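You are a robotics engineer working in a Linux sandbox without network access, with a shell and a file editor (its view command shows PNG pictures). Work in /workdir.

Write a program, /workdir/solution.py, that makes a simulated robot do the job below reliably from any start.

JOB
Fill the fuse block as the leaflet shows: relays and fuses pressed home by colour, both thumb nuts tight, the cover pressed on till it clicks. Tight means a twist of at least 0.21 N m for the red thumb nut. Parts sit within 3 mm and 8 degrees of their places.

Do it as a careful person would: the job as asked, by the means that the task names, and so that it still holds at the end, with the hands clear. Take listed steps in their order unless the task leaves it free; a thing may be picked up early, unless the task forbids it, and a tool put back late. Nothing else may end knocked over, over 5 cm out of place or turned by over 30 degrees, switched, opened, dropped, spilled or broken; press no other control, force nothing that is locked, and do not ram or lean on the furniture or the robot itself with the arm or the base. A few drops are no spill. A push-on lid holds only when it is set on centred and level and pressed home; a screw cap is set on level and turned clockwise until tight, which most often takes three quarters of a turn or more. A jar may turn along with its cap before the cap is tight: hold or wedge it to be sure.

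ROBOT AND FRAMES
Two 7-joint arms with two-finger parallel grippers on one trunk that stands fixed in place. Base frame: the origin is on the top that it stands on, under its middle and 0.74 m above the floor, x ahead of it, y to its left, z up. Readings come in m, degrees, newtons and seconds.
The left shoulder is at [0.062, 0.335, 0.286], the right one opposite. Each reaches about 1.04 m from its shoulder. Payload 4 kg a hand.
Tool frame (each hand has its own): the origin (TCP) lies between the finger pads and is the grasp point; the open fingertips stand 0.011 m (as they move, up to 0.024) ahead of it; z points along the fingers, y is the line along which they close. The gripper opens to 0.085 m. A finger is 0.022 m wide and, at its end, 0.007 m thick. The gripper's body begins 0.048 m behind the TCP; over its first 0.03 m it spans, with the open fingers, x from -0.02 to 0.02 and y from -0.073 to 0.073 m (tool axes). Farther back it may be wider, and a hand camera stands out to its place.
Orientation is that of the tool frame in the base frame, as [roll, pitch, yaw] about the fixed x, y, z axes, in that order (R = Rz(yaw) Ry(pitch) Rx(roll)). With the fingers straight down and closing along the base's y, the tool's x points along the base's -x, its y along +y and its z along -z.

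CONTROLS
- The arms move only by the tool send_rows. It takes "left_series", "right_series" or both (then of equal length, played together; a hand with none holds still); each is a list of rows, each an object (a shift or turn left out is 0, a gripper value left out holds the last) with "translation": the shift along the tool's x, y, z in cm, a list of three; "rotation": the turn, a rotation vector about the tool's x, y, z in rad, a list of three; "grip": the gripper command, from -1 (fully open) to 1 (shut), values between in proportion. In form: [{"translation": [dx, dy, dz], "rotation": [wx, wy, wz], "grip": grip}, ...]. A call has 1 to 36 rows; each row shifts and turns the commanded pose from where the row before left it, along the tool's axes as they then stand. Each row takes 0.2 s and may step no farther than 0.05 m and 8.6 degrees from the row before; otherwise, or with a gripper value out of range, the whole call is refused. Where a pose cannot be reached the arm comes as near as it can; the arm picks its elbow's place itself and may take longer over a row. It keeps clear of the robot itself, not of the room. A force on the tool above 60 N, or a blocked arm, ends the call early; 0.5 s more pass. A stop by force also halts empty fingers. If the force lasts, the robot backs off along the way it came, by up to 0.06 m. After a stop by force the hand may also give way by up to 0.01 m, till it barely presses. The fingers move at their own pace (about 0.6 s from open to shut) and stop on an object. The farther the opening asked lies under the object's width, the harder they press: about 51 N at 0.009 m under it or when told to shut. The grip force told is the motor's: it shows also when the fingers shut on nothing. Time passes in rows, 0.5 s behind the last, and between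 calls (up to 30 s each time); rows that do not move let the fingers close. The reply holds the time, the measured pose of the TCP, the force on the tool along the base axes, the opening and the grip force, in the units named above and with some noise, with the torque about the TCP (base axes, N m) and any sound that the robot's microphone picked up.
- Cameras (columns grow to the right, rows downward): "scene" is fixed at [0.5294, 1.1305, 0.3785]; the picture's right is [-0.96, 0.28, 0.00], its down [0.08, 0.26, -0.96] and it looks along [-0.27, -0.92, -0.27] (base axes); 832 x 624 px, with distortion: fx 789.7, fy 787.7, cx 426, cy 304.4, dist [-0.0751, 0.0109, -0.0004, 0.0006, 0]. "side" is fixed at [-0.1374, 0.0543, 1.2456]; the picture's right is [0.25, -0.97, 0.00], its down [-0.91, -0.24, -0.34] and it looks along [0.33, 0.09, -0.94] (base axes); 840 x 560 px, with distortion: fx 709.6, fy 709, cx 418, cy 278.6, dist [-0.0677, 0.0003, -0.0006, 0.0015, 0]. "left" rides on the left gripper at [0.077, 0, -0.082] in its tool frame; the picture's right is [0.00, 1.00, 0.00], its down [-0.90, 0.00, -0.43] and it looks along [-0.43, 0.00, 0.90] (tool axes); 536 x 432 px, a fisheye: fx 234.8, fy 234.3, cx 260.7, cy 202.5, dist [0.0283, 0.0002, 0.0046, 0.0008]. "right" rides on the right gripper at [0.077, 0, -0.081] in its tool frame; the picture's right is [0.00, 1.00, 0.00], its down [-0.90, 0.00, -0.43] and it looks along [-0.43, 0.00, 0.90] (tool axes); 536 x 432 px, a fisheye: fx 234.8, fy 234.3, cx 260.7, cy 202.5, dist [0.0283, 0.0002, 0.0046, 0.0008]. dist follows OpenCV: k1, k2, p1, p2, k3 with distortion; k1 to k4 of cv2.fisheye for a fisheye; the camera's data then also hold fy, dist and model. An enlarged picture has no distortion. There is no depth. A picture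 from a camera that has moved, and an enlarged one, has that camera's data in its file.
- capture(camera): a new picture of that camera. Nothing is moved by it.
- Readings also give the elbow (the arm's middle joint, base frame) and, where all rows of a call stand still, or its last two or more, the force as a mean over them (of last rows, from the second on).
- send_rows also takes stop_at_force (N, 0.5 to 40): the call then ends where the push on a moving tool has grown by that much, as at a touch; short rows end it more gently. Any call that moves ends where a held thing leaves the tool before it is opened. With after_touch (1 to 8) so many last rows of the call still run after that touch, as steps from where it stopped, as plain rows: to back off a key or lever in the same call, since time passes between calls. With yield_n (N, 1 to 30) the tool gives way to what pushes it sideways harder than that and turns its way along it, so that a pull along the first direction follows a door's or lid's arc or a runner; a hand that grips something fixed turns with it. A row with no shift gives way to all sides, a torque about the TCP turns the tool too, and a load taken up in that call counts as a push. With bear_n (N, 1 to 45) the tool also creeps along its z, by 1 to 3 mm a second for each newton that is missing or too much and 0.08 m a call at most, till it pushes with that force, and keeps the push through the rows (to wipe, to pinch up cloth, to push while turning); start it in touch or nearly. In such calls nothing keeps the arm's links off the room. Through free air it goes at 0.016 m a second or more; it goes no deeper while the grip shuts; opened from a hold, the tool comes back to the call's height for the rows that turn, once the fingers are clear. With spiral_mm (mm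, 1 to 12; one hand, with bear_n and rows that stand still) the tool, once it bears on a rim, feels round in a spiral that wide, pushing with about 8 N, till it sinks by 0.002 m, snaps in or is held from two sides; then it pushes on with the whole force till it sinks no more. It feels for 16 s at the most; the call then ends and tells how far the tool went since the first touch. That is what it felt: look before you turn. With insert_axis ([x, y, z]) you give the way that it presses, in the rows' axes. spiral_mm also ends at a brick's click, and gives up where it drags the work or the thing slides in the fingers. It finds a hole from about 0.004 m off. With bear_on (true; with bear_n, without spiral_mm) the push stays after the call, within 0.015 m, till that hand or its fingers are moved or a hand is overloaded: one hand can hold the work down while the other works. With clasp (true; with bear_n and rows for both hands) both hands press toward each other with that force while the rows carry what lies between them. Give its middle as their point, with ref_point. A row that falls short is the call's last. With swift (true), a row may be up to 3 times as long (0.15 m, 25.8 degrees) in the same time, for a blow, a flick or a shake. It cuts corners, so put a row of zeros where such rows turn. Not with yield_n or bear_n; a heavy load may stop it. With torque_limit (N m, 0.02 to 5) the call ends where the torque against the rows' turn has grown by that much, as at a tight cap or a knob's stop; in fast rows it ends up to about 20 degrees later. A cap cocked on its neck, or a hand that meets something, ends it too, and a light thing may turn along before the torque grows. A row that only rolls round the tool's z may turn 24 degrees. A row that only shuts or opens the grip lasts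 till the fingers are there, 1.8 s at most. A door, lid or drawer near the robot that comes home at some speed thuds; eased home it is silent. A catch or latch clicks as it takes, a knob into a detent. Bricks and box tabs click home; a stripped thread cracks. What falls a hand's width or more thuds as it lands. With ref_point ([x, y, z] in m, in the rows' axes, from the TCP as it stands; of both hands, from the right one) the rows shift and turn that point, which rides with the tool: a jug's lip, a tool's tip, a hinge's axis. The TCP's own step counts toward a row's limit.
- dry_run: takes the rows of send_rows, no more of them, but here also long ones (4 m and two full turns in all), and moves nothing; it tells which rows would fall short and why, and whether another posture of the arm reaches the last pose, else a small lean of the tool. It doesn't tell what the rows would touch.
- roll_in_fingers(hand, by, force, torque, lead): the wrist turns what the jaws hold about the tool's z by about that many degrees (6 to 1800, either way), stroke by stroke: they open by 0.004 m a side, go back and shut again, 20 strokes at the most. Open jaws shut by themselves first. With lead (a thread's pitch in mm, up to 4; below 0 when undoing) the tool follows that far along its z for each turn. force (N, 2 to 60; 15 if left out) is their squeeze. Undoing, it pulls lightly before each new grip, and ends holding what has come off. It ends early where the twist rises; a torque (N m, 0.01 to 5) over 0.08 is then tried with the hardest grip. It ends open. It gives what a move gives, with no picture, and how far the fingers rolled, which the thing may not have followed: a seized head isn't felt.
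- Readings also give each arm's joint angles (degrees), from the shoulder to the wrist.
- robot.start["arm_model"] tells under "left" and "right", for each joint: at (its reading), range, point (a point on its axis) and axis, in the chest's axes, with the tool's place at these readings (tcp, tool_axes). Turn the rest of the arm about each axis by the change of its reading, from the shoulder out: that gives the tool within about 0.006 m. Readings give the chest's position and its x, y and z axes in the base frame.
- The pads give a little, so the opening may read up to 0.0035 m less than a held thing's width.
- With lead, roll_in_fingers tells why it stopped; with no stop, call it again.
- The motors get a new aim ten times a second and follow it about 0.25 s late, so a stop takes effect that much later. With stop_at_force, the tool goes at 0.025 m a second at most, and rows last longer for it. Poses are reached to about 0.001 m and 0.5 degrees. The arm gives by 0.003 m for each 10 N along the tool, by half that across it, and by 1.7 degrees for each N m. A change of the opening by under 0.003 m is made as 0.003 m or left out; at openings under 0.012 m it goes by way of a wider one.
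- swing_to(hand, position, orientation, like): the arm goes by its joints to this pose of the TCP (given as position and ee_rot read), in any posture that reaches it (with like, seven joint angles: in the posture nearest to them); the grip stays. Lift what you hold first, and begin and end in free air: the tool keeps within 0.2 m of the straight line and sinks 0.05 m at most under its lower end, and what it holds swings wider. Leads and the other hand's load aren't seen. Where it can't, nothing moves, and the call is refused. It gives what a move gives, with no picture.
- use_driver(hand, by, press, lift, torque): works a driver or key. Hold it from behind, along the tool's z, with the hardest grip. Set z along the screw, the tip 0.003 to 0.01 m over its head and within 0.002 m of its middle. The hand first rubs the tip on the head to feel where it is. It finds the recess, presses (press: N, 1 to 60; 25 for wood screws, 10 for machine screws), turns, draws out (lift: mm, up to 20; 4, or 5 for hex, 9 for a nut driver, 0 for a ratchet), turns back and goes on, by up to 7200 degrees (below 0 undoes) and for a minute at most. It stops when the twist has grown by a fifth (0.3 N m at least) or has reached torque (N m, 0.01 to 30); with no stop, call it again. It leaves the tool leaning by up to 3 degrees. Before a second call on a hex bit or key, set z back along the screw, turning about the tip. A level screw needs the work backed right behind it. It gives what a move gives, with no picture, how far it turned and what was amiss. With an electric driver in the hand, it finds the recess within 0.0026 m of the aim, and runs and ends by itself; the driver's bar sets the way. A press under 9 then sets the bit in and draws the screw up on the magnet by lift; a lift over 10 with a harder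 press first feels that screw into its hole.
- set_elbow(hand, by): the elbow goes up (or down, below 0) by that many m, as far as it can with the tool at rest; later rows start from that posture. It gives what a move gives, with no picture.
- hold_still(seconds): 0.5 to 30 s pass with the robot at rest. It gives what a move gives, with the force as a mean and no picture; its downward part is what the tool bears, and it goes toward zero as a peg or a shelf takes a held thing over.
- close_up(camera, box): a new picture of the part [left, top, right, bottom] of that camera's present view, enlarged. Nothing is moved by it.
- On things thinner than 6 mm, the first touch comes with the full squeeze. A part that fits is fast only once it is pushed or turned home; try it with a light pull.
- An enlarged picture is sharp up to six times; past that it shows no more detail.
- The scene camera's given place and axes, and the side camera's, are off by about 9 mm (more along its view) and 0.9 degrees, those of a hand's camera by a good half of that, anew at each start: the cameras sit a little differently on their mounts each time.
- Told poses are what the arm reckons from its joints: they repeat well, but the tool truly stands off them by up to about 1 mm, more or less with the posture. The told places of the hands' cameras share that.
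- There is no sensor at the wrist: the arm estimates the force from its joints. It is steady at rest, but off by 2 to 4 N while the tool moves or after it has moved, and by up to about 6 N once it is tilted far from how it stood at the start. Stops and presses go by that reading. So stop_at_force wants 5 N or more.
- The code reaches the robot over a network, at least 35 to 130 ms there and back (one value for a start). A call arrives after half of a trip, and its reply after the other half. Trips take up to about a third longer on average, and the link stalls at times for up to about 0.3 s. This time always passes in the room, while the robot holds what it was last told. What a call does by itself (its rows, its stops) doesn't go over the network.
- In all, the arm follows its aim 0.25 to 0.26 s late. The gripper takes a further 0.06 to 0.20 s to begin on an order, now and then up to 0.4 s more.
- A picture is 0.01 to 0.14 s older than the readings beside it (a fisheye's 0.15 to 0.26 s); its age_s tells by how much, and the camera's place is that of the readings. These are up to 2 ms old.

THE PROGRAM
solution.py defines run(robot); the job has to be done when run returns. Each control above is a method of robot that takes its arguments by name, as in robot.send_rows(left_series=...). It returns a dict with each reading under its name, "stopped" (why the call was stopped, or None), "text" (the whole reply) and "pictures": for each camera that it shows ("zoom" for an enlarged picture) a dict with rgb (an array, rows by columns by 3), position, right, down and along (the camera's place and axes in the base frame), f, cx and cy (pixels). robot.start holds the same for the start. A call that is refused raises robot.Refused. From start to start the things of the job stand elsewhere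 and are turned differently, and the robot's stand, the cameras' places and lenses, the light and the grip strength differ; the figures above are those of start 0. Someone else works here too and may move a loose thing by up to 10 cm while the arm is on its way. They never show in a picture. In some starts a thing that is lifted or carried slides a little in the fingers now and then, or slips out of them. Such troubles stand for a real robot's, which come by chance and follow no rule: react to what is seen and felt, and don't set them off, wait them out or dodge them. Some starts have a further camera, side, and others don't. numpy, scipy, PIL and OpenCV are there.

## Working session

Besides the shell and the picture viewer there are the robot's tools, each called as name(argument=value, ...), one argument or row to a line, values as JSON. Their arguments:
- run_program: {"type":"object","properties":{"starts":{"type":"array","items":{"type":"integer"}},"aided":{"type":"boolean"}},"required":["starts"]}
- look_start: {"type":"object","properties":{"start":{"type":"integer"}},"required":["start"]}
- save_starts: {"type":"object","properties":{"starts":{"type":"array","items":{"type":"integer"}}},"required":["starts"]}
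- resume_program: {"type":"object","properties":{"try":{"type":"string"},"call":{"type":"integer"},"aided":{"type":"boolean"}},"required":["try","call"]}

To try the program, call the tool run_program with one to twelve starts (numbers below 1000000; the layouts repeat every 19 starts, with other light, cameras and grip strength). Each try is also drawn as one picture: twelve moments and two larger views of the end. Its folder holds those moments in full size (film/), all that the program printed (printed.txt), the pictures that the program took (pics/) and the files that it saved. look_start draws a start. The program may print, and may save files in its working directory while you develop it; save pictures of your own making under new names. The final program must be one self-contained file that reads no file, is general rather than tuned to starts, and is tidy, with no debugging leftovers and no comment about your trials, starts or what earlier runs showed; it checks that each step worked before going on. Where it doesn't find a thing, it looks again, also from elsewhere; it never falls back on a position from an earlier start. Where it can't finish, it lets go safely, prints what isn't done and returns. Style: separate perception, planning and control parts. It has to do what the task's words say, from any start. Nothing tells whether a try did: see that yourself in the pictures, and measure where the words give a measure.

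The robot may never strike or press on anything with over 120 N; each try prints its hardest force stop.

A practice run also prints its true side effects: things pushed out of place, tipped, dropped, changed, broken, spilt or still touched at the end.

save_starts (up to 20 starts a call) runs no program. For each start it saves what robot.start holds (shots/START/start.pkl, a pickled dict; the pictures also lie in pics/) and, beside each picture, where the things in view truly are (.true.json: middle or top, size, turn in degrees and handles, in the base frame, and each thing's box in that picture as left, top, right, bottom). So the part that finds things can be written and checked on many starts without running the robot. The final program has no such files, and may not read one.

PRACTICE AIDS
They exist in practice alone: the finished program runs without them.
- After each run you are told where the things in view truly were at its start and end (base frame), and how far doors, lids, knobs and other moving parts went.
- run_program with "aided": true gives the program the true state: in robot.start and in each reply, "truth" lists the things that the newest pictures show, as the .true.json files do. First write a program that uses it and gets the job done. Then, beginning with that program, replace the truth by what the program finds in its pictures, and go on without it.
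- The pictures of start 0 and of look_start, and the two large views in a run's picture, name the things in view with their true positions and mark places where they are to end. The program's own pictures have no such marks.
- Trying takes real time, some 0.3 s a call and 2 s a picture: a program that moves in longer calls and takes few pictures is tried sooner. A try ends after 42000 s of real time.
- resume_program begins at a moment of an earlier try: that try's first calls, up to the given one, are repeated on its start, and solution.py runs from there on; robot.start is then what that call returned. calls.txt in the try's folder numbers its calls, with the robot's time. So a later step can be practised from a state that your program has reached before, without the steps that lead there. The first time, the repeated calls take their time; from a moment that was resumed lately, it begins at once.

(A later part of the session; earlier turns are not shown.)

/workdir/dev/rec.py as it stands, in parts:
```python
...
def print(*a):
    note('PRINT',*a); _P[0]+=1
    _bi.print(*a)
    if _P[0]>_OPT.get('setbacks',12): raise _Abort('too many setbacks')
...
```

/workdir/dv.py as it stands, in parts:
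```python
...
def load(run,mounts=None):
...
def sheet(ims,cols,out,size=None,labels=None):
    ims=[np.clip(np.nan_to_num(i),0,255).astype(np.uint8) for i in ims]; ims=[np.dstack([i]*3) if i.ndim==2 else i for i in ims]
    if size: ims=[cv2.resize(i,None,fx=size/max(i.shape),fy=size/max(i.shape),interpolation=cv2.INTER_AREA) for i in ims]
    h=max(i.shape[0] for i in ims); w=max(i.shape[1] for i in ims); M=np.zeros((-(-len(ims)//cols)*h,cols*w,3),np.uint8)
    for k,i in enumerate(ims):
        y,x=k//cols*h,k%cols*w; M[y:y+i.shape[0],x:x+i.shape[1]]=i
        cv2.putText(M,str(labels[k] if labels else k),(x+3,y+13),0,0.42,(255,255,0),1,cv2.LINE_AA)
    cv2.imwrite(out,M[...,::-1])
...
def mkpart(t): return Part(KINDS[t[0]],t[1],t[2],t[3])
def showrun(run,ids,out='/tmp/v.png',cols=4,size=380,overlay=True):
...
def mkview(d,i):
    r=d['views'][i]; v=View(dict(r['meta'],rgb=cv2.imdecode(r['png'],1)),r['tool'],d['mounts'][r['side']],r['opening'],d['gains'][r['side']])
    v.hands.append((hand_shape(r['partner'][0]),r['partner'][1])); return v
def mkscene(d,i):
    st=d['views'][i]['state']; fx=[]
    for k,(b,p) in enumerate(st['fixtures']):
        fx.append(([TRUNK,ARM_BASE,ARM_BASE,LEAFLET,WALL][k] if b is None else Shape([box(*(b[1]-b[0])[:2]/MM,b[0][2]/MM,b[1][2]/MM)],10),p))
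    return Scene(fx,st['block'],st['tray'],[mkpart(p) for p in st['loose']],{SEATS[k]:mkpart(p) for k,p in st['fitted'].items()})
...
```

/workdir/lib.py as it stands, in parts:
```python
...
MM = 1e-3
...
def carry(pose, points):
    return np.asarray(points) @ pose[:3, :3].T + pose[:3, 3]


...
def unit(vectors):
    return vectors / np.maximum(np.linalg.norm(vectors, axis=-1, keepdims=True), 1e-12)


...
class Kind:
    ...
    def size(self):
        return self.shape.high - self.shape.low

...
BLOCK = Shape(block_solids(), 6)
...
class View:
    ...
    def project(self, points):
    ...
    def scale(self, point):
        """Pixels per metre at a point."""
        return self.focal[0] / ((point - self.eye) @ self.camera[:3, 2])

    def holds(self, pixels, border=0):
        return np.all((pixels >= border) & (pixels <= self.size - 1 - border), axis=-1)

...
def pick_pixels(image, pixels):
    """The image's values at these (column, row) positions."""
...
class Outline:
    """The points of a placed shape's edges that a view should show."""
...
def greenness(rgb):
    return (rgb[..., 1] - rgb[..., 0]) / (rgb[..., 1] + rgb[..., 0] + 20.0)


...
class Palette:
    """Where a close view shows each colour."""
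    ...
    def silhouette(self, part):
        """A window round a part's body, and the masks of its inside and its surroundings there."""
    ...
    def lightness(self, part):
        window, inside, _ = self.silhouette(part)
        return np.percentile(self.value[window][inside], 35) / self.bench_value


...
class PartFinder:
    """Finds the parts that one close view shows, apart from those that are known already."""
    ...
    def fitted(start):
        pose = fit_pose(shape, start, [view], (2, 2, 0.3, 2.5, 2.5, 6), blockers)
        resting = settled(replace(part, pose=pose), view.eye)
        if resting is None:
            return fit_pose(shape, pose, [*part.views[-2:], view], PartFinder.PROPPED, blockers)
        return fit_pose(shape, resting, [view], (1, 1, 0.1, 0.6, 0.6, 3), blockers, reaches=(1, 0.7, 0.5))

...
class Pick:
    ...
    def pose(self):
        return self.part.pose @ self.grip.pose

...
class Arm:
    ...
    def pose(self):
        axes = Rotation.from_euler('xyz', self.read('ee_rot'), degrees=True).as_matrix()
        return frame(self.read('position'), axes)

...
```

```bash
cd /workdir && ./py - <<'E'
from dv import *
d=pickle.load(open(glob.glob(f'runs/037_start111/rec.pkl')[0],'rb'))
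for i in (23,70,102):
    st=d['views'][i]['state']
    print(i,[(None if b is None else (b[1]-b[0]).round(3),p[:3,3].round(3)) for b,p in st['fixtures']])
    print([(p[0],p[1],p[2][:3,3].round(3),round(p[3],2)) for p in st['loose'] if np.linalg.norm(p[2][:2,3]-[0.219,0.104])<0.09])
ims=[]
for i in (23,29,70,102):
    v=mkview(d,i); sc=mkscene(d,i); f=PartFinder(v,sc,[*sc.loose,*sc.fitted.values()])
    im=v.rgb.copy(); im[f.taken]=im[f.taken]*0.5+np.array([120,0,120]); ims.append(im)
sheet(ims,4,'/tmp/v.png',size=330)
E
```

```text
23 [(None, array([0., 0., 0.])), (None, array([0.06, 0.33, 0.  ])), (None, array([ 0.06, -0.33,  0.  ])), (None, array([0.48, 0.14, 0.  ])), (None, array([0.66, 0.  , 0.  ])), (array([0.2 , 0.17, 0.14]), array([0.56, 0.76, 0.  ]))]
[('blade fuse', 'red', array([0.29, 0.08, 0.  ]), np.float64(0.87)), ('blade fuse', 'yellow', array([0.16, 0.08, 0.  ]), np.float64(0.81)), ('maxi fuse', 'blue', array([0.21, 0.17, 0.  ]), np.float64(0.89)), ('relay', 'black', array([0.21, 0.1 , 0.01]), np.float64(0.81))]
70 [(None, array([0., 0., 0.])), (None, array([0.06, 0.33, 0.  ])), (None, array([ 0.06, -0.33,  0.  ])), (None, array([0.48, 0.14, 0.  ])), (None, array([0.66, 0.  , 0.  ])), (array([0.2 , 0.17, 0.14]), array([0.56, 0.76, 0.  ]))]
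[('blade fuse', 'red', array([0.29, 0.08, 0.  ]), np.float64(0.84)), ('blade fuse', 'yellow', array([0.16, 0.08, 0.  ]), np.float64(0.89)), ('maxi fuse', 'blue', array([0.21, 0.17, 0.  ]), np.float64(0.67)), ('relay', 'black', array([0.21, 0.1 , 0.01]), np.float64(0.89))]
102 [(None, array([0., 0., 0.])), (None, array([0.06, 0.33, 0.  ])), (None, array([ 0.06, -0.33,  0.  ])), (None, array([0.48, 0.14, 0.  ])), (None, array([0.66, 0.  , 0.  ])), (array([0.2 , 0.17, 0.14]), array([0.56, 0.76, 0.  ]))]
[('blade fuse', 'red', array([0.29, 0.08, 0.  ]), np.float64(0.8)), ('blade fuse', 'yellow', array([0.16, 0.08, 0.  ]), np.float64(0.92)), ('maxi fuse', 'blue', array([0.21, 0.17, 0.  ]), np.float64(0.7)), ('relay', 'black', array([0.21, 0.1 , 0.01]), np.float64(0.75))]
```

View /tmp/v.png

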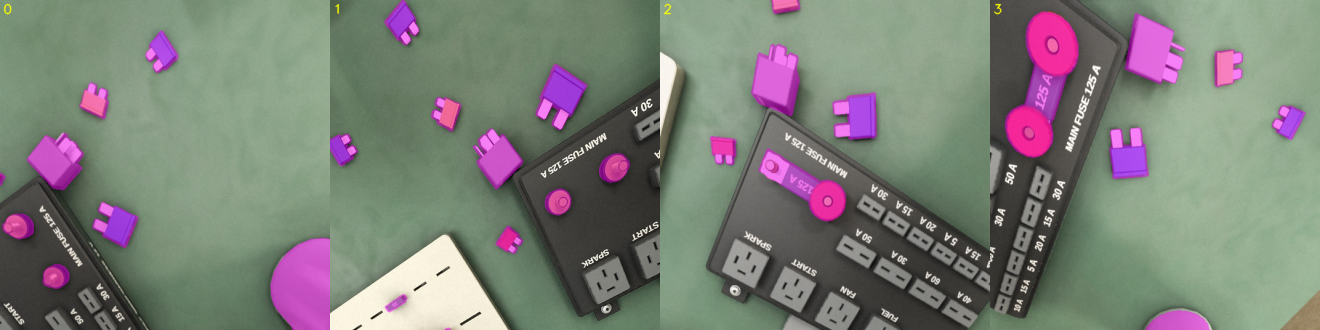

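```bash
cd /workdir && sed -n 1,140p src/20_things.py; ./py - <<'E'
from dv import *
d=pickle.load(open(glob.glob(f'runs/037_start111/rec.pkl')[0],'rb'))
T=d['views'][23]['truth']; T=T['things'] if isinstance(T,dict) else T
for t in T[:4]: print(t)
E
```

```text
# ======================================================================================
# The shapes of the things
# ======================================================================================

class Solid:
    """A convex outline in the x-y plane, drawn out along z and then placed. Sizes in mm.

    Its role is 'body' (in the thing's colour), 'metal' or 'mark' (only seen, no bulk).
    """

    def __init__(self, outline, low, high, role='body', rounding=0.0, place=np.eye(4)):
        self.role, self.rounding = role, rounding * MM
        self.round = len(outline) > 8
        self.rings = [carry(place, np.c_[outline, np.full(len(outline), z)] * MM)
                      for z in (low, high)]
        self.axis = place[:3, 2]
        self.sides = unit(np.cross(np.roll(self.rings[0], -1, 0) - self.rings[0], self.axis))
        normals = np.vstack([self.sides, -self.axis, self.axis])
        anchors = np.vstack([self.rings[0], self.rings[0][0], self.rings[1][0]])
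        self.planes = np.c_[normals, -(normals * anchors).sum(1)]

    def edges(self):
        """Each edge's ends, the normals of its two faces and whether it shows as a crease."""
        bottom, top = self.rings
        for i, side in enumerate(self.sides):
            following = (i + 1) % len(self.sides)
            if self.role == 'mark':
                yield top[i], top[following], self.axis, self.axis, True
                continue
            yield top[i], top[following], side, self.axis, True
            yield bottom[i], bottom[following], side, -self.axis, True
            yield bottom[i], top[i], side, self.sides[i - 1], not self.round


def box(width, depth, low, high, x=0.0, y=0.0, **more):
    corners = np.array([[-1, -1], [1, -1], [1, 1], [-1, 1]])
    return Solid(corners * [width / 2, depth / 2] + [x, y], low, high, **more)


def disc(diameter, low, high, x=0.0, y=0.0, **more):
    angles = np.arange(24) * np.pi / 12
    return Solid(np.c_[np.cos(angles), np.sin(angles)] * diameter / 2 + [x, y], low, high, **more)


def pin(width, length, x=0.0, y=0.0, heading=0):
    half, end = width / 2, width / 2 - 0.75
    outline = [(-half, 0.2), (-half, 1.4 - length), (-end, -length),
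               (end, -length), (half, 1.4 - length), (half, 0.2)]
    place = shift(x * MM, y * MM) @ turn('z', heading) @ turn('x', 90)
    return Solid(outline, -0.35, 0.35, 'metal', place=place)


class Shape:
    """Some solids, with points along their edges that pictures can be matched against."""

    def __init__(self, solids, spacing=2.0):
        self.solids = solids
        bulk = [solid for solid in solids if solid.role != 'mark']
        count = max(len(solid.planes) for solid in bulk)
        self.planes = np.array([np.resize(solid.planes, (count, 4)) for solid in bulk])
        self.is_body = np.array([solid.role == 'body' for solid in bulk])
        self.corners = np.vstack([ring for solid in bulk for ring in solid.rings])
        body = np.vstack([ring for solid in bulk if solid.role == 'body' for ring in solid.rings])
        self.body_corners, self.low, self.high = body, body.min(0), body.max(0)
        self.middle = (self.low + self.high) / 2
        self.radius = np.linalg.norm(self.corners - self.middle, axis=1).max()
        samples = []
        for solid in solids:
            owner = bulk.index(solid) if solid in bulk else -1
            for start, end, first, second, creased in solid.edges():
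                length = np.linalg.norm(end - start)
                count = int(np.ceil(length / (spacing * MM)))
                inset = solid.rounding * (first + second) / (1 + first @ second)
                samples += [(start + (end - start) * (i + 0.5) / count, inset, (end - start) / length,
                             first, second, solid.rounding, length / count, creased, owner)
                            for i in range(count)]
        (points, insets, self.tangents, self.firsts, self.seconds, self.roundings, self.lengths,
         self.creased, self.owners) = map(np.array, zip(*samples))
        self.cores = points - insets    # the centres of the edges' roundings
        self.skeleton = np.vstack([self.corners, points[self.owners >= 0]])
        self.bounds = self.corners.min(0), self.corners.max(0)

    def distances(self, points):
        """At least how far the points (in the shape's frame) are from it; inside is negative."""
        return (self.planes[..., :3] @ points.T + self.planes[..., 3:]).max(1).min(0)

    def crossings(self, points, eye, grown=0.0):
        """Where the line from each point (0) to the eye (1) enters and leaves each solid."""
        at_point = points @ self.planes[..., :3].transpose(0, 2, 1) + self.planes[:, None, :, 3] - grown
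        change = (self.planes[..., :3] @ eye + self.planes[..., 3] - grown)[:, None] - at_point
        share = -at_point / np.where(np.abs(change) < 1e-12, 1e-12, change)
        return (np.where(change <= -1e-12, share, -np.inf).max(2),
                np.where(change > -1e-12, share, np.inf).min(2))


@dataclass(frozen=True, eq=False)
class Kind:
    """A sort of part. Its frame lies in the middle of its body's underside, z up when fitted."""
    name: str
    shape: Shape
    colours: tuple
    rests: tuple        # the ways in which it can lie on a level top
    twins: tuple        # turns about z after which it fits just as well
    hold_depth: float   # how far below its top the fingertips go to fit it
    engage: float       # how far above its seat it first meets the block

    @property
    def size(self):
        return self.shape.high - self.shape.low

    def attitudes(self):
        """Its rests at all headings that look different, each standing on the level z = 0."""
        found = {}
        for rest, heading in itertools.product(self.rests, range(0, 360, 15)):
            pose = turn('z', heading) @ rest
            corners = carry(pose, self.shape.body_corners if rest is UPRIGHT else self.shape.corners)
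            pose = frame([*-carry(pose, self.shape.middle)[:2], -corners[:, 2].min()]) @ pose
            looks = frozenset(map(tuple, np.round(carry(pose, self.shape.corners) / MM, 1) + 0.0))
            found.setdefault(looks, pose)
        return list(found.values())


def fuse_solids(width, depth, height, head, pitch, pin_width, pin_length):
    return [box(width, depth, 0, height - head + 0.5, rounding=0.3),
            box(width + 0.95, depth + 0.9, height - head, height, rounding=0.3),
            pin(pin_width, pin_length, -pitch), pin(pin_width, pin_length, pitch)]


UPRIGHT, ON_PINS, HEAD_DOWN = np.eye(4), np.eye(4), turn('x', 180)    # upright, the pins are in the tray's slots
ON_FACE, ON_EDGE = turn('x', 90), turn('y', 90)
RELAY_PINS = ((0, 8, 0), (-8.4, 0, 90), (8.4, 0, 90), (0, -8.4, 90))
RELAY_STRIPE = (21.7, 3.8, 9.7)     # length, width and distance from the middle

RELAY = Kind('relay', Shape([box(28, 28, 0, 25, rounding=1.2),
                             box(*RELAY_STRIPE[:2], 24, 25.1, y=RELAY_STRIPE[2], role='mark'),
                             *(pin(6.3, 11, *place) for place in RELAY_PINS)]),
             ('black', 'grey', 'green'),
             (UPRIGHT, ON_PINS, HEAD_DOWN, *(ON_FACE @ turn('z', roll) for roll in (0, 90, 180, 270))),
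             (0,), 15 * MM, 11 * MM)
{'name': 'main fuse', 'centre': [0.349, -0.175, 0.028], 'size': [0.068, 0.017, 0.011], 'yaw': -88.0, 'tilt': 0, 'foot_top_z': [0.023, 0.034]}
{'name': 'black plug-in relay', 'centre': [0.396, -0.09, 0.025], 'size': [0.028, 0.028, 0.036], 'yaw': -88.0, 'tilt': 0, 'foot_top_z': [0.007, 0.043]}
{'name': 'grey plug-in relay', 'centre': [0.219, 0.104, 0.014], 'size': [0.028, 0.028, 0.036], 'yaw': -169.0, 'tilt': 90, 'foot_top_z': [0.0, 0.028]}
{'name': 'green plug-in relay', 'centre': [0.397, -0.137, 0.025], 'size': [0.028, 0.028, 0.036], 'yaw': -88.0, 'tilt': 0, 'foot_top_z': [0.007, 0.043]}
```

```bash
cd /workdir && cat > dev/tone.py <<'E'
"""lightness cues of neutral relays in recorded views"""
from dv import *
rows=[]
for f in sorted(glob.glob('runs/03[017]_start*/rec.pkl')+glob.glob('runs/027_start*/rec.pkl')):
    d=pickle.load(open(f,'rb')); run=f.split('/')[1]
    for i,r in enumerate(d['views'][:-1]):
        if r['tag']=='wide' or not r.get('truth') or not any(k in r['tag'] for k in('search','locate','approach','set_down')): continue
        T=r['truth']; T=T['things'] if isinstance(T,dict) else T
        T=[t for t in T if 'relay' in t['name'] and 'green' not in t['name'] and 'centre' in t]
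        if not T: continue
        st=d['views'][i+1]['state']; parts=[mkpart(p) for p in st['loose'] if p[0]=='relay' and p[1]!='green']
        v=None
        for p in parts:
            c=carry(p.pose,np.mean(p.kind.shape.bounds,0)); t=min(T,key=lambda t:np.linalg.norm(c-t['centre']))
            if np.linalg.norm(c-t['centre'])>0.006: continue
            v=v or mkview(d,i)
            if not v.holds(v.project(carry(p.pose,p.kind.shape.body_corners))).all(): continue
            sc=mkscene(d,i)
            if Outline(p.kind.shape,p.pose,v,[(BLOCK,sc.block),*v.hands]).in_sight<0.6: continue
            if not hasattr(v,'pal'): v.pal=Palette(v)
            pal=v.pal
            # top face
            k=np.abs(p.pose[2,:3]).argmax(); n=p.pose[:3,k]*np.sign(p.pose[2,k]); a,b=[p.pose[:3,j] for j in range(3) if j!=k]
            g=np.linspace(-0.010,0.010,11); pts=np.array([p.middle+n*p.kind.size[k]/2+a*x+b*y for x in g for y in g])
            val=pick_pixels(pal.value,v.project(pts))
            sight=unit(v.eye-p.middle)
            w,inside,_=pal.silhouette(p)
            bench=pal.value[greenness(pal.image)>0.06]
            rows.append(dict(run=run,i=i,grey='grey' in t['name'],called=p.colour,tilt=t['tilt'],old=pal.lightness(p),top=np.percentile(val,35),bench=pal.bench_value,share=len(bench)/pal.value.size,sight=sight,tag=r['tag'],
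                 px=v.project(p.middle),per_mm=v.scale(p.middle)*MM,all=np.percentile(pal.value[w][inside],[10,35,65,90]),pos=p.middle))
    print(run,len(rows),flush=True)
pickle.dump(rows,open('/tmp/tone.pkl','wb'))
E
./py dev/tone.py | tail -3
./py - <<'E'
from dv import *
R=pickle.load(open('/tmp/tone.pkl','rb'))
for lying in (0,1):
  for g in (0,1):
    S=[r for r in R if r['grey']==g and (r['tilt']>45)==lying]
    print('lying',lying,'grey',g,len(S),'old',np.percentile([r['old'] for r in S],[0,1,5,50,95,99,100]),'top',np.percentile([r['top']/r['bench'] for r in S],[0,1,5,50,95,99,100]))
for r in R:
    x=r['top']/r['bench']
    if (r['grey'] and x<0.95) or (not r['grey'] and x>0.72): print(r['run'],r['i'],r['grey'],r['called'],r['tilt'],'old %.2f top %.2f bench %.0f share %.2f'%(r['old'],x,r['bench'],r['share']),r['sight'],r['tag'][-14:])
E
```

```text
037_start113 311
037_start118 341
037_start119 374
lying 0 grey 0 124 old [0.28 0.38 0.4  0.6  0.8  0.87 0.96] top [0.33 0.38 0.41 0.64 0.85 0.91 1.04]
lying 0 grey 1 91 old [0.73 0.83 0.88 1.28 1.42 1.55 1.55] top [0.96 0.99 1.1  1.31 1.47 1.58 1.66]
lying 1 grey 0 65 old [0.17 0.2  0.29 0.53 0.77 0.81 0.85] top [0.29 0.31 0.37 0.59 0.83 0.86 0.89]
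lying 1 grey 1 94 old [0.68 0.71 0.84 1.23 1.42 1.58 1.62] top [0.94 0.97 1.08 1.27 1.49 1.62 1.64]
027_start57 16 False black 0 old 0.75 top 0.78 bench 134 share 0.45 [-0.14  0.22  0.97] search
027_start65 17 False black 90 old 0.78 top 0.81 bench 122 share 0.82 [0.02 0.22 0.98] search
027_start65 18 False black 90 old 0.60 top 0.78 bench 143 share 0.67 [0.17 0.35 0.92] search
027_start67 14 False black 0 old 0.75 top 0.80 bench 148 share 0.62 [0.02 0.25 0.97] locate
027_start67 14 False black 0 old 0.60 top 0.77 bench 148 share 0.62 [0.05 0.53 0.85] locate
027_start67 16 False black 0 old 0.71 top 0.75 bench 105 share 0.45 [-0.16  0.25  0.95] search
030_start82 14 False black 0 old 0.73 top 0.81 bench 111 share 0.65 [-0.21  0.02  0.98] locate
030_start82 14 False black 90 old 0.59 top 0.75 bench 111 share 0.65 [-0.35  0.42  0.84] locate
030_start82 16 False black 0 old 0.96 top 1.04 bench 102 share 0.48 [-0.15  0.23  0.96] search
030_start82 29 False black 0 old 0.74 top 0.79 bench 128 share 0.65 [-0.22 -0.01  0.97] ck_tray/locate
030_start82 29 False black 90 old 0.66 top 0.73 bench 128 share 0.65 [-0.36  0.41  0.84] ck_tray/locate
030_start82 45 False black 0 old 0.59 top 0.75 bench 130 share 0.34 [0.01 0.41 0.91] approach
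030_start85 19 False black 90 old 0.79 top 0.84 bench 136 share 0.58 [-0.25  0.19  0.95] search
030_start85 21 False black 90 old 0.70 top 0.74 bench 131 share 0.86 [-0.19  0.2   0.96] search
030_start89 36 False black 0 old 0.67 top 0.79 bench 145 share 0.34 [0.01 0.42 0.91] approach
030_start91 14 False black 0 old 0.69 top 0.73 bench 120 share 0.59 [-0.14  0.33  0.93] locate
030_start91 19 False black 90 old 0.71 top 0.74 bench 137 share 0.84 [-0.06  0.25  0.97] search
030_start91 52 False black 90 old 0.69 top 0.80 bench 115 share 0.64 [0.14 0.4  0.9 ] approach
031_start100 14 False black 0 old 0.75 top 0.79 bench 163 share 0.63 [0.03 0.24 0.97] locate
031_start100 16 False black 0 old 0.72 top 0.75 bench 152 share 0.49 [-0.17  0.23  0.96] search
031_start101 16 False black 0 old 0.87 top 0.91 bench 123 share 0.48 [-0.13  0.22  0.97] search
031_start101 32 False black 0 old 0.68 top 0.84 bench 134 share 0.34 [-0.01  0.39  0.92] approach
031_start96 14 False black 0 old 0.77 top 0.82 bench 141 share 0.65 [0.05 0.21 0.98] locate
031_start96 14 False black 0 old 0.60 top 0.78 bench 141 share 0.65 [0.04 0.51 0.86] locate
031_start98 14 False black 0 old 0.69 top 0.74 bench 138 share 0.62 [0.03 0.26 0.96] locate
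031_start98 16 False black 0 old 0.75 top 0.78 bench 140 share 0.44 [-0.13  0.24  0.96] search
037_start102 14 False black 0 old 0.80 top 0.85 bench 121 share 0.65 [0.04 0.22 0.97] locate
037_start102 16 False black 0 old 0.72 top 0.75 bench 126 share 0.45 [-0.14  0.22  0.97] search
037_start106 14 False black 0 old 0.74 top 0.78 bench 144 share 0.64 [0.05 0.24 0.97] locate
037_start106 14 False black 0 old 0.53 top 0.74 bench 144 share 0.64 [0.11 0.52 0.85] locate
037_start106 16 False black 0 old 0.73 top 0.77 bench 147 share 0.49 [-0.17  0.3   0.94] search
037_start107 14 False black 0 old 0.78 top 0.81 bench 139 share 0.62 [0.02 0.25 0.97] locate
037_start107 14 False black 0 old 0.59 top 0.79 bench 139 share 0.62 [0.02 0.53 0.85] locate
037_start107 16 False black 0 old 0.70 top 0.73 bench 148 share 0.44 [-0.15  0.25  0.96] search
037_start107 52 False black 0 old 0.65 top 0.77 bench 135 share 0.29 [-0.02  0.4   0.91] approach
037_start109 14 False black 0 old 0.77 top 0.80 bench 119 share 0.58 [0.02 0.23 0.97] locate
037_start109 21 False black 90 old 0.71 top 0.73 bench 133 share 0.70 [0.07 0.18 0.98] search
037_start111 14 False black 0 old 0.75 top 0.78 bench 156 share 0.61 [0.03 0.22 0.97] locate
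037_start111 14 False black 0 old 0.59 top 0.76 bench 156 share 0.61 [0.02 0.51 0.86] locate
037_start111 31 False black 0 old 0.80 top 0.85 bench 133 share 0.49 [0.12 0.23 0.97] search
037_start111 74 False black 0 old 0.64 top 0.75 bench 121 share 0.50 [-0.03  0.45  0.89] search
037_start113 21 False black 90 old 0.85 top 0.89 bench 143 share 0.61 [0.1  0.28 0.96] search
037_start113 21 False black 90 old 0.77 top 0.80 bench 143 share 0.61 [-0.07  0.25  0.97] search
037_start113 35 False black 90 old 0.74 top 0.81 bench 144 share 0.78 [-0.03  0.45  0.89] approach
037_start118 14 False grey 0 old 0.81 top 0.87 bench 144 share 0.59 [0.02 0.24 0.97] locate
037_start118 14 False black 90 old 0.51 top 0.74 bench 144 share 0.59 [0.07 0.61 0.79] locate
037_start118 16 False grey 0 old 0.77 top 0.81 bench 144 share 0.41 [-0.15  0.23  0.96] search
037_start118 98 False grey 0 old 0.86 top 0.90 bench 130 share 0.47 [-0.07  0.36  0.93] search
037_start118 115 False grey 0 old 0.69 top 0.74 bench 151 share 0.56 [0.22 0.09 0.97] search
037_start119 14 False grey 0 old 0.84 top 0.89 bench 127 share 0.64 [0.03 0.24 0.97] locate
037_start119 16 False grey 0 old 0.75 top 0.79 bench 120 share 0.46 [-0.14  0.23  0.96] search
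037_start119 17 False grey 0 old 0.61 top 0.75 bench 171 share 0.81 [0.38 0.22 0.9 ] search
037_start119 18 False black 90 old 0.59 top 0.85 bench 140 share 0.69 [0.03 0.37 0.93] search
037_start119 19 False black 90 old 0.72 top 0.84 bench 178 share 0.97 [0.27 0.21 0.94] search
037_start119 99 False grey 0 old 0.84 top 0.90 bench 114 share 0.45 [-0.07  0.35  0.93] search
037_start119 115 False grey 0 old 0.70 top 0.76 bench 106 share 0.63 [0.21 0.07 0.98] search
037_start119 145 True grey 90 old 0.71 top 0.94 bench 119 share 0.64 [-0.34 -0.4   0.85] ck_tray/locate
```

```bash
cd /workdir && sed -n 140,250p src/20_things.py; ./lg 037_start107 220 'snapshot|   press|held err|lowered|roll_in|felt|measure_load|REFUSED' | tail -22
```

```text
             (0,), 15 * MM, 11 * MM)
MAXI = Kind('maxi fuse', Shape(fuse_solids(28.3, 8.0, 21.6, 2.5, 8.2, 8.0, 12.6)),
            ('orange', 'blue', 'green', 'red'), (UPRIGHT, ON_PINS, ON_FACE, ON_EDGE, HEAD_DOWN),
            (0, 180), 12 * MM, 12.6 * MM)
BLADE = Kind('blade fuse', Shape(fuse_solids(18.2, 4.2, 12.2, 1.9, 4.65, 5.2, 6.4), 1.5),
             ('red', 'blue', 'beige', 'yellow', 'green'), (UPRIGHT, ON_PINS, ON_FACE, ON_EDGE, HEAD_DOWN),
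             (0, 180), 7.5 * MM, 6.4 * MM)
MAIN = Kind('main fuse', Shape([box(28.8, 16.6, 0, 11.2, rounding=0.8),
                                box(68, 16.1, 5.2, 6.2, role='metal'),
                                *(disc(8.5, 5, 6.3, x, role='mark') for x in (-25.4, 25.4))]),
            ('teal',), (UPRIGHT, ON_FACE, HEAD_DOWN), (0, 180), 9 * MM, 18 * MM)
NUT = Kind('thumb nut', Shape([disc(27.8, 8, 18, rounding=0.6), disc(16, 0, 8.5),
                               disc(8.5, 17, 18.1, role='mark'),
                               disc(9.5, -1, 0.1, role='mark', place=HEAD_DOWN)]),
           ('red',), (UPRIGHT, HEAD_DOWN, ON_FACE, turn('x', 54)),
           tuple(range(0, 360, 30)), 9 * MM, 17 * MM)
COVER = Kind('cover', Shape([box(71, 13, 54, 76.5, rounding=1.5),
                             box(265, 150, 0, 54.8, role='metal')], 5),
             ('black',), (UPRIGHT,), (0, 180), 17 * MM, 8 * MM)
LOOSE_KINDS = (MAIN, NUT, RELAY, MAXI, BLADE)


@dataclass(frozen=True, eq=False)
class Seat:
    """A place on the block: what belongs there, and its pose in the block's frame."""
    label: str
    kind: Kind
    colour: str
    pose: np.ndarray

    def __str__(self):
        return f'{self.colour} {self.kind.name} ({self.label})'


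def seat_row(kind, fillings, first, pitch, y, z):
    return [Seat(label, kind, colour, shift((first + i * pitch) * MM, y * MM, z * MM))
            for i, (label, colour) in enumerate(fillings)]


# The block's frame lies on the bench under the middle relay socket, with x along the rows
# and y towards the connector. The seats are in the order of the leaflet's steps.
SEATS = (
    seat_row(MAIN, [('125 A', 'teal')], 81.4, 0, -82, 39)
    + seat_row(NUT, [('inner stud', 'red'), ('outer stud', 'red')], 56, 50.8, -82, 45.3)
    + seat_row(RELAY, [('MAIN', 'black'), ('FUEL', 'grey'), ('FAN', 'green'),
                       ('START', 'black'), ('SPARK', 'grey')], -96, 48, 0, 48)
    + seat_row(MAXI, [('40 A', 'orange'), ('60 A', 'blue'), ('30 A', 'green'), ('50 A', 'red')],
               -103, 39, -59, 49.5)
    + seat_row(BLADE, [('10 A', 'red'), ('15 A', 'blue'), ('5 A', 'beige'), ('20 A', 'yellow'),
                       ('15 A', 'blue'), ('30 A', 'green')], -109, 26, -96, 43.5)
    + seat_row(COVER, [('top', 'black')], 0, 0, -45.5, 26.2))

# For each kind of socket: its size and where its slots are, in mm.
SOCKETS = {RELAY: ((32.8, 32.8), [place[:2] for place in RELAY_PINS]),
           MAXI: ((33.2, 14.9), [(-8.2, 0), (8.2, 0)]),
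           BLADE: ((22.6, 12.3), [(-4.65, 0), (4.65, 0)])}
SLOTS = np.vstack([carry(seat.pose, np.c_[SOCKETS[seat.kind][1], [-0.77] * len(SOCKETS[seat.kind][1])] * MM)
                   for seat in SEATS if seat.kind in SOCKETS])


def block_solids():
    solids = [box(252.5, 140, 22, 34, y=-45.5), box(267, 151.2, 0, 22.5, y=-45.5),
              box(68, 24, 2, 20.5, y=42), box(22, 24, 0, 7, -101, 40.5), box(22, 24, 0, 7, 101, 40.5)]
    for seat in SEATS:
        x, y, z = seat.pose[:3, 3] / MM
        if seat.kind in SOCKETS:
            solids.append(box(*SOCKETS[seat.kind][0], 33, z, x, y))
        elif seat.kind is NUT:
            solids += [disc(18, 33, 44.3, x, y), disc(7.7, 43, 61, x, y)]
    return solids


BLOCK = Shape(block_solids(), 6)
STUDS = Shape([solid for solid in BLOCK.solids if solid.round])
TRAY_TOP = 18 * MM
TRAY_PLACES = [(kind, shift(*np.array([first + i * pitch, y, z]) * MM))
               for kind, count, first, pitch, y, z in ((RELAY, 5, -96, 48, 58, 18), (MAXI, 4, -100, 42, 0, 18),
                                                       (BLADE, 6, -104, 29, -56, 18), (MAIN, 1, 84, 0, 8, 23))
               for i in range(count)]
TRAY = Shape([box(256.5, 168.5, 0, 18, rounding=1), disc(7, 17, 25, 74, -31), disc(7, 17, 25, 106, -61),
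              box(10, 26, 17, 29, 59, 8), box(10, 26, 17, 29, 109, 8)], 6)


# The leaflet stands like a tent behind its front edge, which runs along x.
LEAFLET = Shape([Solid([(0, 0), (260, 0), (170, 245)], -220, 220,
                       place=frame(axes=np.array([[0, 0, 1], [1, 0, 0], [0, 1, 0]])))], 10)
TRUNK = Shape([disc(104, 0, 45), box(72, 72, 40, 90), box(200, 56, 86, 107, -25),
               disc(46, 0, 800, place=shift(z=0.1) @ turn('y', -12))], 8)
ARM_BASE = Shape([disc(106, 0, 345)], 10)
WALL = Shape([box(100, 2400, 0, 1000, x=50)], 200)     # it begins at its frame's origin


@dataclass(eq=False)
class Part:
    """A thing that has been seen, and how well its shape matched the pictures."""
    kind: Kind
    colour: str
    pose: np.ndarray
    quality: float = 0.0
    views: list = field(default_factory=list)   # the newest ones that show it at this pose

    @property
    def middle(self):
        return carry(self.pose, self.kind.shape.middle)

    @property
    def body(self):
        return self.kind.shape, self.pose

    def __str__(self):
        return f'{self.colour} {self.kind.name}'
#597 t1389 v116 line_up 20 A left lean 20 block [-0.3 -0.  -0. ]
#605 t1399 v116     send_rows left F [3.6, 2.8, 14.1] w 0.0051 heard: snap
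#609 t1403 v117 look_at yellow blade fuse off [ 0.3 -0.3  1.9] ang 1.5 q 0.92
#609 t1403 v117 pick_for == blue blade fuse (15 A): right pass at [0.199 0.203 0.003] q0.97 up 0.00 lean 0 gripcost 4.2 cpu 2.3
#620 t1424 v119 shut right w 18.3 for 18.2
#637 t1457 v123 shut left w 5.1 for 5.1
#643 t1470 v124 line_up 15 A left lean 20 block [-0.5  0.2 -0. ]
#653 t1482 v124     send_rows left F [1.0, 3.6, 30.1] w 0.0051 heard: snap
#657 t1486 v125 look_at blue blade fuse off [ 0.1 -0.  -0.2] ang 1.0 q 0.92
#657 t1486 v125 pick_for == green blade fuse (30 A): right fit at [ 0.269 -0.026  0.024] q0.84 up 1.00 lean 0 gripcost 0.3 cpu 2.1
#666 t1504 v127 shut right w 5.1 for 5.1
#671 t1516 v128 line_up 30 A right lean 0 block None
#681 t1529 v128     send_rows right F [-2.5, -0.3, 27.7] w 0.0051 heard: snap
#685 t1533 v129 look_at green blade fuse off [-0.1  0.1 -0.3] ang 0.5 q 0.95
#685 t1533 v129 pick_for == black cover (top): left fit at [0.288 0.581 0.065] q1.00 up 1.00 lean 0 gripcost 0.1 
#694 t1548 v131 shut left w 14.1 for 13.0
#695 t1550 v131     send_rows left F [3.1, 2.5, -1.4] w 0.0 stopped in row 6 (left hand): the held thing left the tool; the commanded pose is now the measured one
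#695 t1550 v131 PRINT black cover (top): the black cover has slipped out of the left hand
#732 t1607 v143 PRINT black cover (top): no such part is to be seen
#769 t1670 v155 PRINT black cover (top): no such part is to be seen
#772 t1684 v155 PRINT Not done: black cover (top)
#772 t1684 v155 END real 1940 cpu 134
```

```bash
cd /workdir && ./py - <<'E'
from dv import *
d=showrun('037_start107',[129,130,131,132,133,134,135,136,137,138,139,140],cols=4,size=330)
E
```

```text
(no output)
```

View /tmp/v.png

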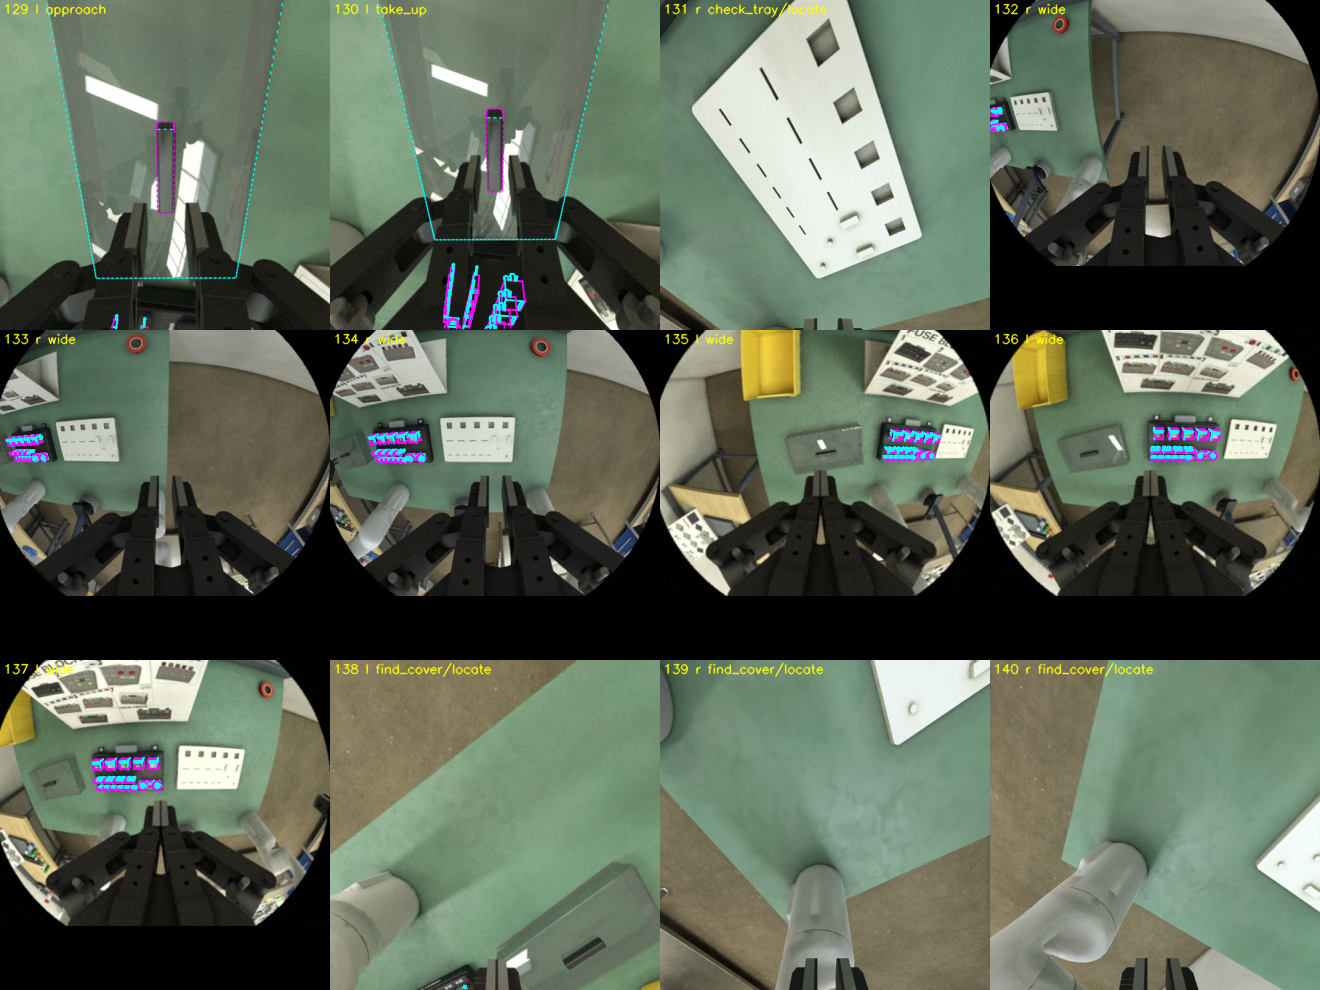

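```bash
cd /workdir && ./lg 037_start113 200 'snapshot|held err|REFUSED' | grep -n -A24 'grey relay (SPARK): [lr]' | head -40; ./py - <<'E'
from dv import *
d=showrun('037_start113',[69,70,71,72],cols=4,size=420)
E
cat src/36_slots.py
```

```text
85:#306 t923 v63 pick_for == grey relay (SPARK): left pass at [ 0.408 -0.02   0.014] q0.78 up -0.00 lean 0 gripcost 0.2 cpu 2.3
86-#318 t947 v65 shut left w 27.9 for 28.0
87-#325 t965 v67 measure_load left 2 moved [-0.2  0.2  0.2] ang 0.4 q 0.86
88-#328 t967 v69 measure_load left 2 moved [-0.1  0.1  0. ] ang 0.3 q 0.88
89-#331 t971 v69 shut right w 27.9 for 28.0
90-#339 t990 v70 measure_load right 1 moved [-0.2  0.2  0.5] ang 1.2 q 0.92
91-#339 t990 v70 line_up SPARK right lean 0 block [-2.   0.1 -0. ]
92-#341 t994 v70     send_rows right bear_n=10 F [0.0, -2.9, 9.8] w 0.0279
93-#342 t995 v70 lowered [ 0.7  0.5 10.7]
94-#343 t1012 v70     send_rows right bear_n=10 spiral_mm=4 F [6.6, 1.6, 9.9] w 0.0279 the right tool went since the first touch: [0.0016, -0.0016, -0.0059]
95-#344 t1013 v70 lowered [2.9 0.2 4.6]
96-#345 t1015 v70    press 12 [0.1 0.  0. ] [1.9, -0.8, 11.8]
97-#346 t1016 v70    press 20 [ 0.  -0.2  0. ] [0.6, -1.7, 19.3]
98-#347 t1017 v70    press 27 [ 0.1 -0.2 -2.5] [0.9, -0.3, 22.6]
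99-#348 t1019 v70     send_rows right F [1.9, -0.3, 28.8] w 0.0279 heard: snap
100-#348 t1019 v70    press 33 [-0.3 -0.2 -4.6] [1.9, -0.3, 28.8]
101-#352 t1023 v71 look_at grey relay off [1.1 0.1 4.9] ang 4.1 q 0.79
102-#357 t1029 v71    press 5 [-0.8 -1.  -3.2] [1.8, 0.4, -0.1]
103-#358 t1031 v71    press 12 [-0.9 -0.6 -4.9] [-0.6, -1.7, 12.1]
104-#359 t1032 v71    press 20 [-1.1 -0.3 -5. ] [-0.5, -0.7, 20.4]
105-#360 t1034 v71    press 27 [-1.2 -0.  -5.2] [0.1, -1.2, 27.8]
106-#361 t1035 v71    press 33 [-1.   0.2 -5.4] [0.0, -0.4, 33.5]
107-#362 t1037 v71    press 39 [-1.   0.2 -5.4] [-1.0, -0.7, 40.0]
108-#363 t1038 v71    press 45 [-1.   0.1 -5.4] [-0.1, -0.4, 45.6]
109-#364 t1040 v71    press 51 [-1.   0.2 -5.4] [-1.5, -0.7, 51.9]
# ======================================================================================
# Perception: the block's slots, which tell where it is and how each camera sits
# ======================================================================================

SLOT_LEVEL = 46 * MM


def find_slots(view):
    """The pixels of small dark spots on an even ground."""
    per_mm = view.scale(view.on_level(view.size / 2, SLOT_LEVEL)) * MM
    grey = cv2.GaussianBlur(view.rgb.mean(2, dtype=np.float32), (0, 0), 0.7)
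    wide, narrow = round_kernel(2.1 * per_mm), round_kernel(1.0 * per_mm)
    span = len(wide)
    darkness = 1 - grey / np.maximum(cv2.morphologyEx(grey, cv2.MORPH_CLOSE, wide), 1)
    count, labels, boxes, _ = cv2.connectedComponentsWithStats(np.uint8(darkness > 0.3))
    found = []
    for label in range(1, count):
        left, top, width, height, area = boxes[label]
        if not 3 < area / per_mm ** 2 < 45 or not view.holds(np.array([[left, top], [left + width, top + height]]), span).all():
            continue
        window = np.s_[top - span:top + height + span, left - span:left + width + span]
        spot = np.uint8(labels[window] == label)
        ground = grey[window][cv2.dilate(spot, wide) > cv2.dilate(spot, narrow)]
        if len(ground) and np.percentile(ground, 10) > 0.7 * np.median(ground) > 35:
            moments = cv2.moments(spot * (darkness[window] - 0.25))
            found.append([moments['m10'] / moments['m00'] + left - span, moments['m01'] / moments['m00'] + top - span])
    return np.reshape(found, (-1, 2))


def match_slots(view, block, reach, swivel=0):
    """Pair the slots in a view with the block's: their numbers in SLOTS and their pixels.

    The block may be off by that reach and by that many degrees; in that case the camera's height is unsure too.
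    """
    pixels = find_slots(view)
    best = np.zeros(0, int), np.zeros((0, 2))
    if not len(pixels):
        return best
    seen = carry(invert(block), np.array([view.on_level(pixels, height) for height in SLOTS[:, 2]]))[..., :2]
    centre = SLOTS.mean(0)
    for angle, zoom in itertools.product(np.arange(-swivel, swivel + 1), np.arange(0.86, 1.15, 0.02) if swivel else (1,)):
        offsets = seen - (zoom * carry(turn('z', angle), SLOTS - centre) + centre)[:, None, :2]
        slots, spots = np.nonzero(np.linalg.norm(offsets, axis=2) < reach)
        if len(slots):
            offsets = offsets[slots, spots]
            group = max(cKDTree(offsets).query_ball_point(offsets, 2 * MM), key=len)
            if len(group) > len(best[0]):
                best = slots[group], pixels[spots[group]]
    return best


def calibrate(cameras, block):
    """For each camera its mount and the block's pose, from its views with their matched slots.

    The arms may put the block in slightly different places, but they agree on its heading.
    """
    spread = np.r_[[6 * MM] * 3, np.radians([0.7] * 3), [30 * MM] * 2]

    def poses(guess):
        return [(NOMINAL_MOUNT @ twist(motion[:6]), block @ shift(*motion[6:]) @ turn('z', 10 * guess[0]))
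                for motion in guess[1:].reshape(-1, 8) * spread]

    def misfits(guess):
        errors = [guess]
        for (mount, pose), sightings in zip(poses(guess), cameras):
            for view, slots, pixels in sightings:
                view.camera, points = view.tool @ mount, carry(pose, SLOTS[slots])
                errors.append((view.project(points) - pixels).ravel() / view.scale(points.mean(0)) / (0.4 * MM))
        return np.concatenate(errors)

    guess = least_squares(misfits, np.zeros(1 + 8 * len(cameras)), loss='soft_l1').x
    return poses(guess) if np.median(np.abs(misfits(guess))) < 1.2 else None


def local_block(view, block, near):
    """The block's pose as the slots near a point give it in this view, or None."""
    slots, pixels = match_slots(view, block, 3 * MM)
    if len(slots) < 2:
        return None
    points = carry(block, SLOTS[slots])
    offsets = np.array([view.on_level(pixel, point[2]) for pixel, point in zip(pixels, points)]) - points
    weights = 1 / (np.linalg.norm(points - near, axis=1) + 20 * MM) ** 2
    return frame(np.average(offsets, 0, weights)) @ block
```

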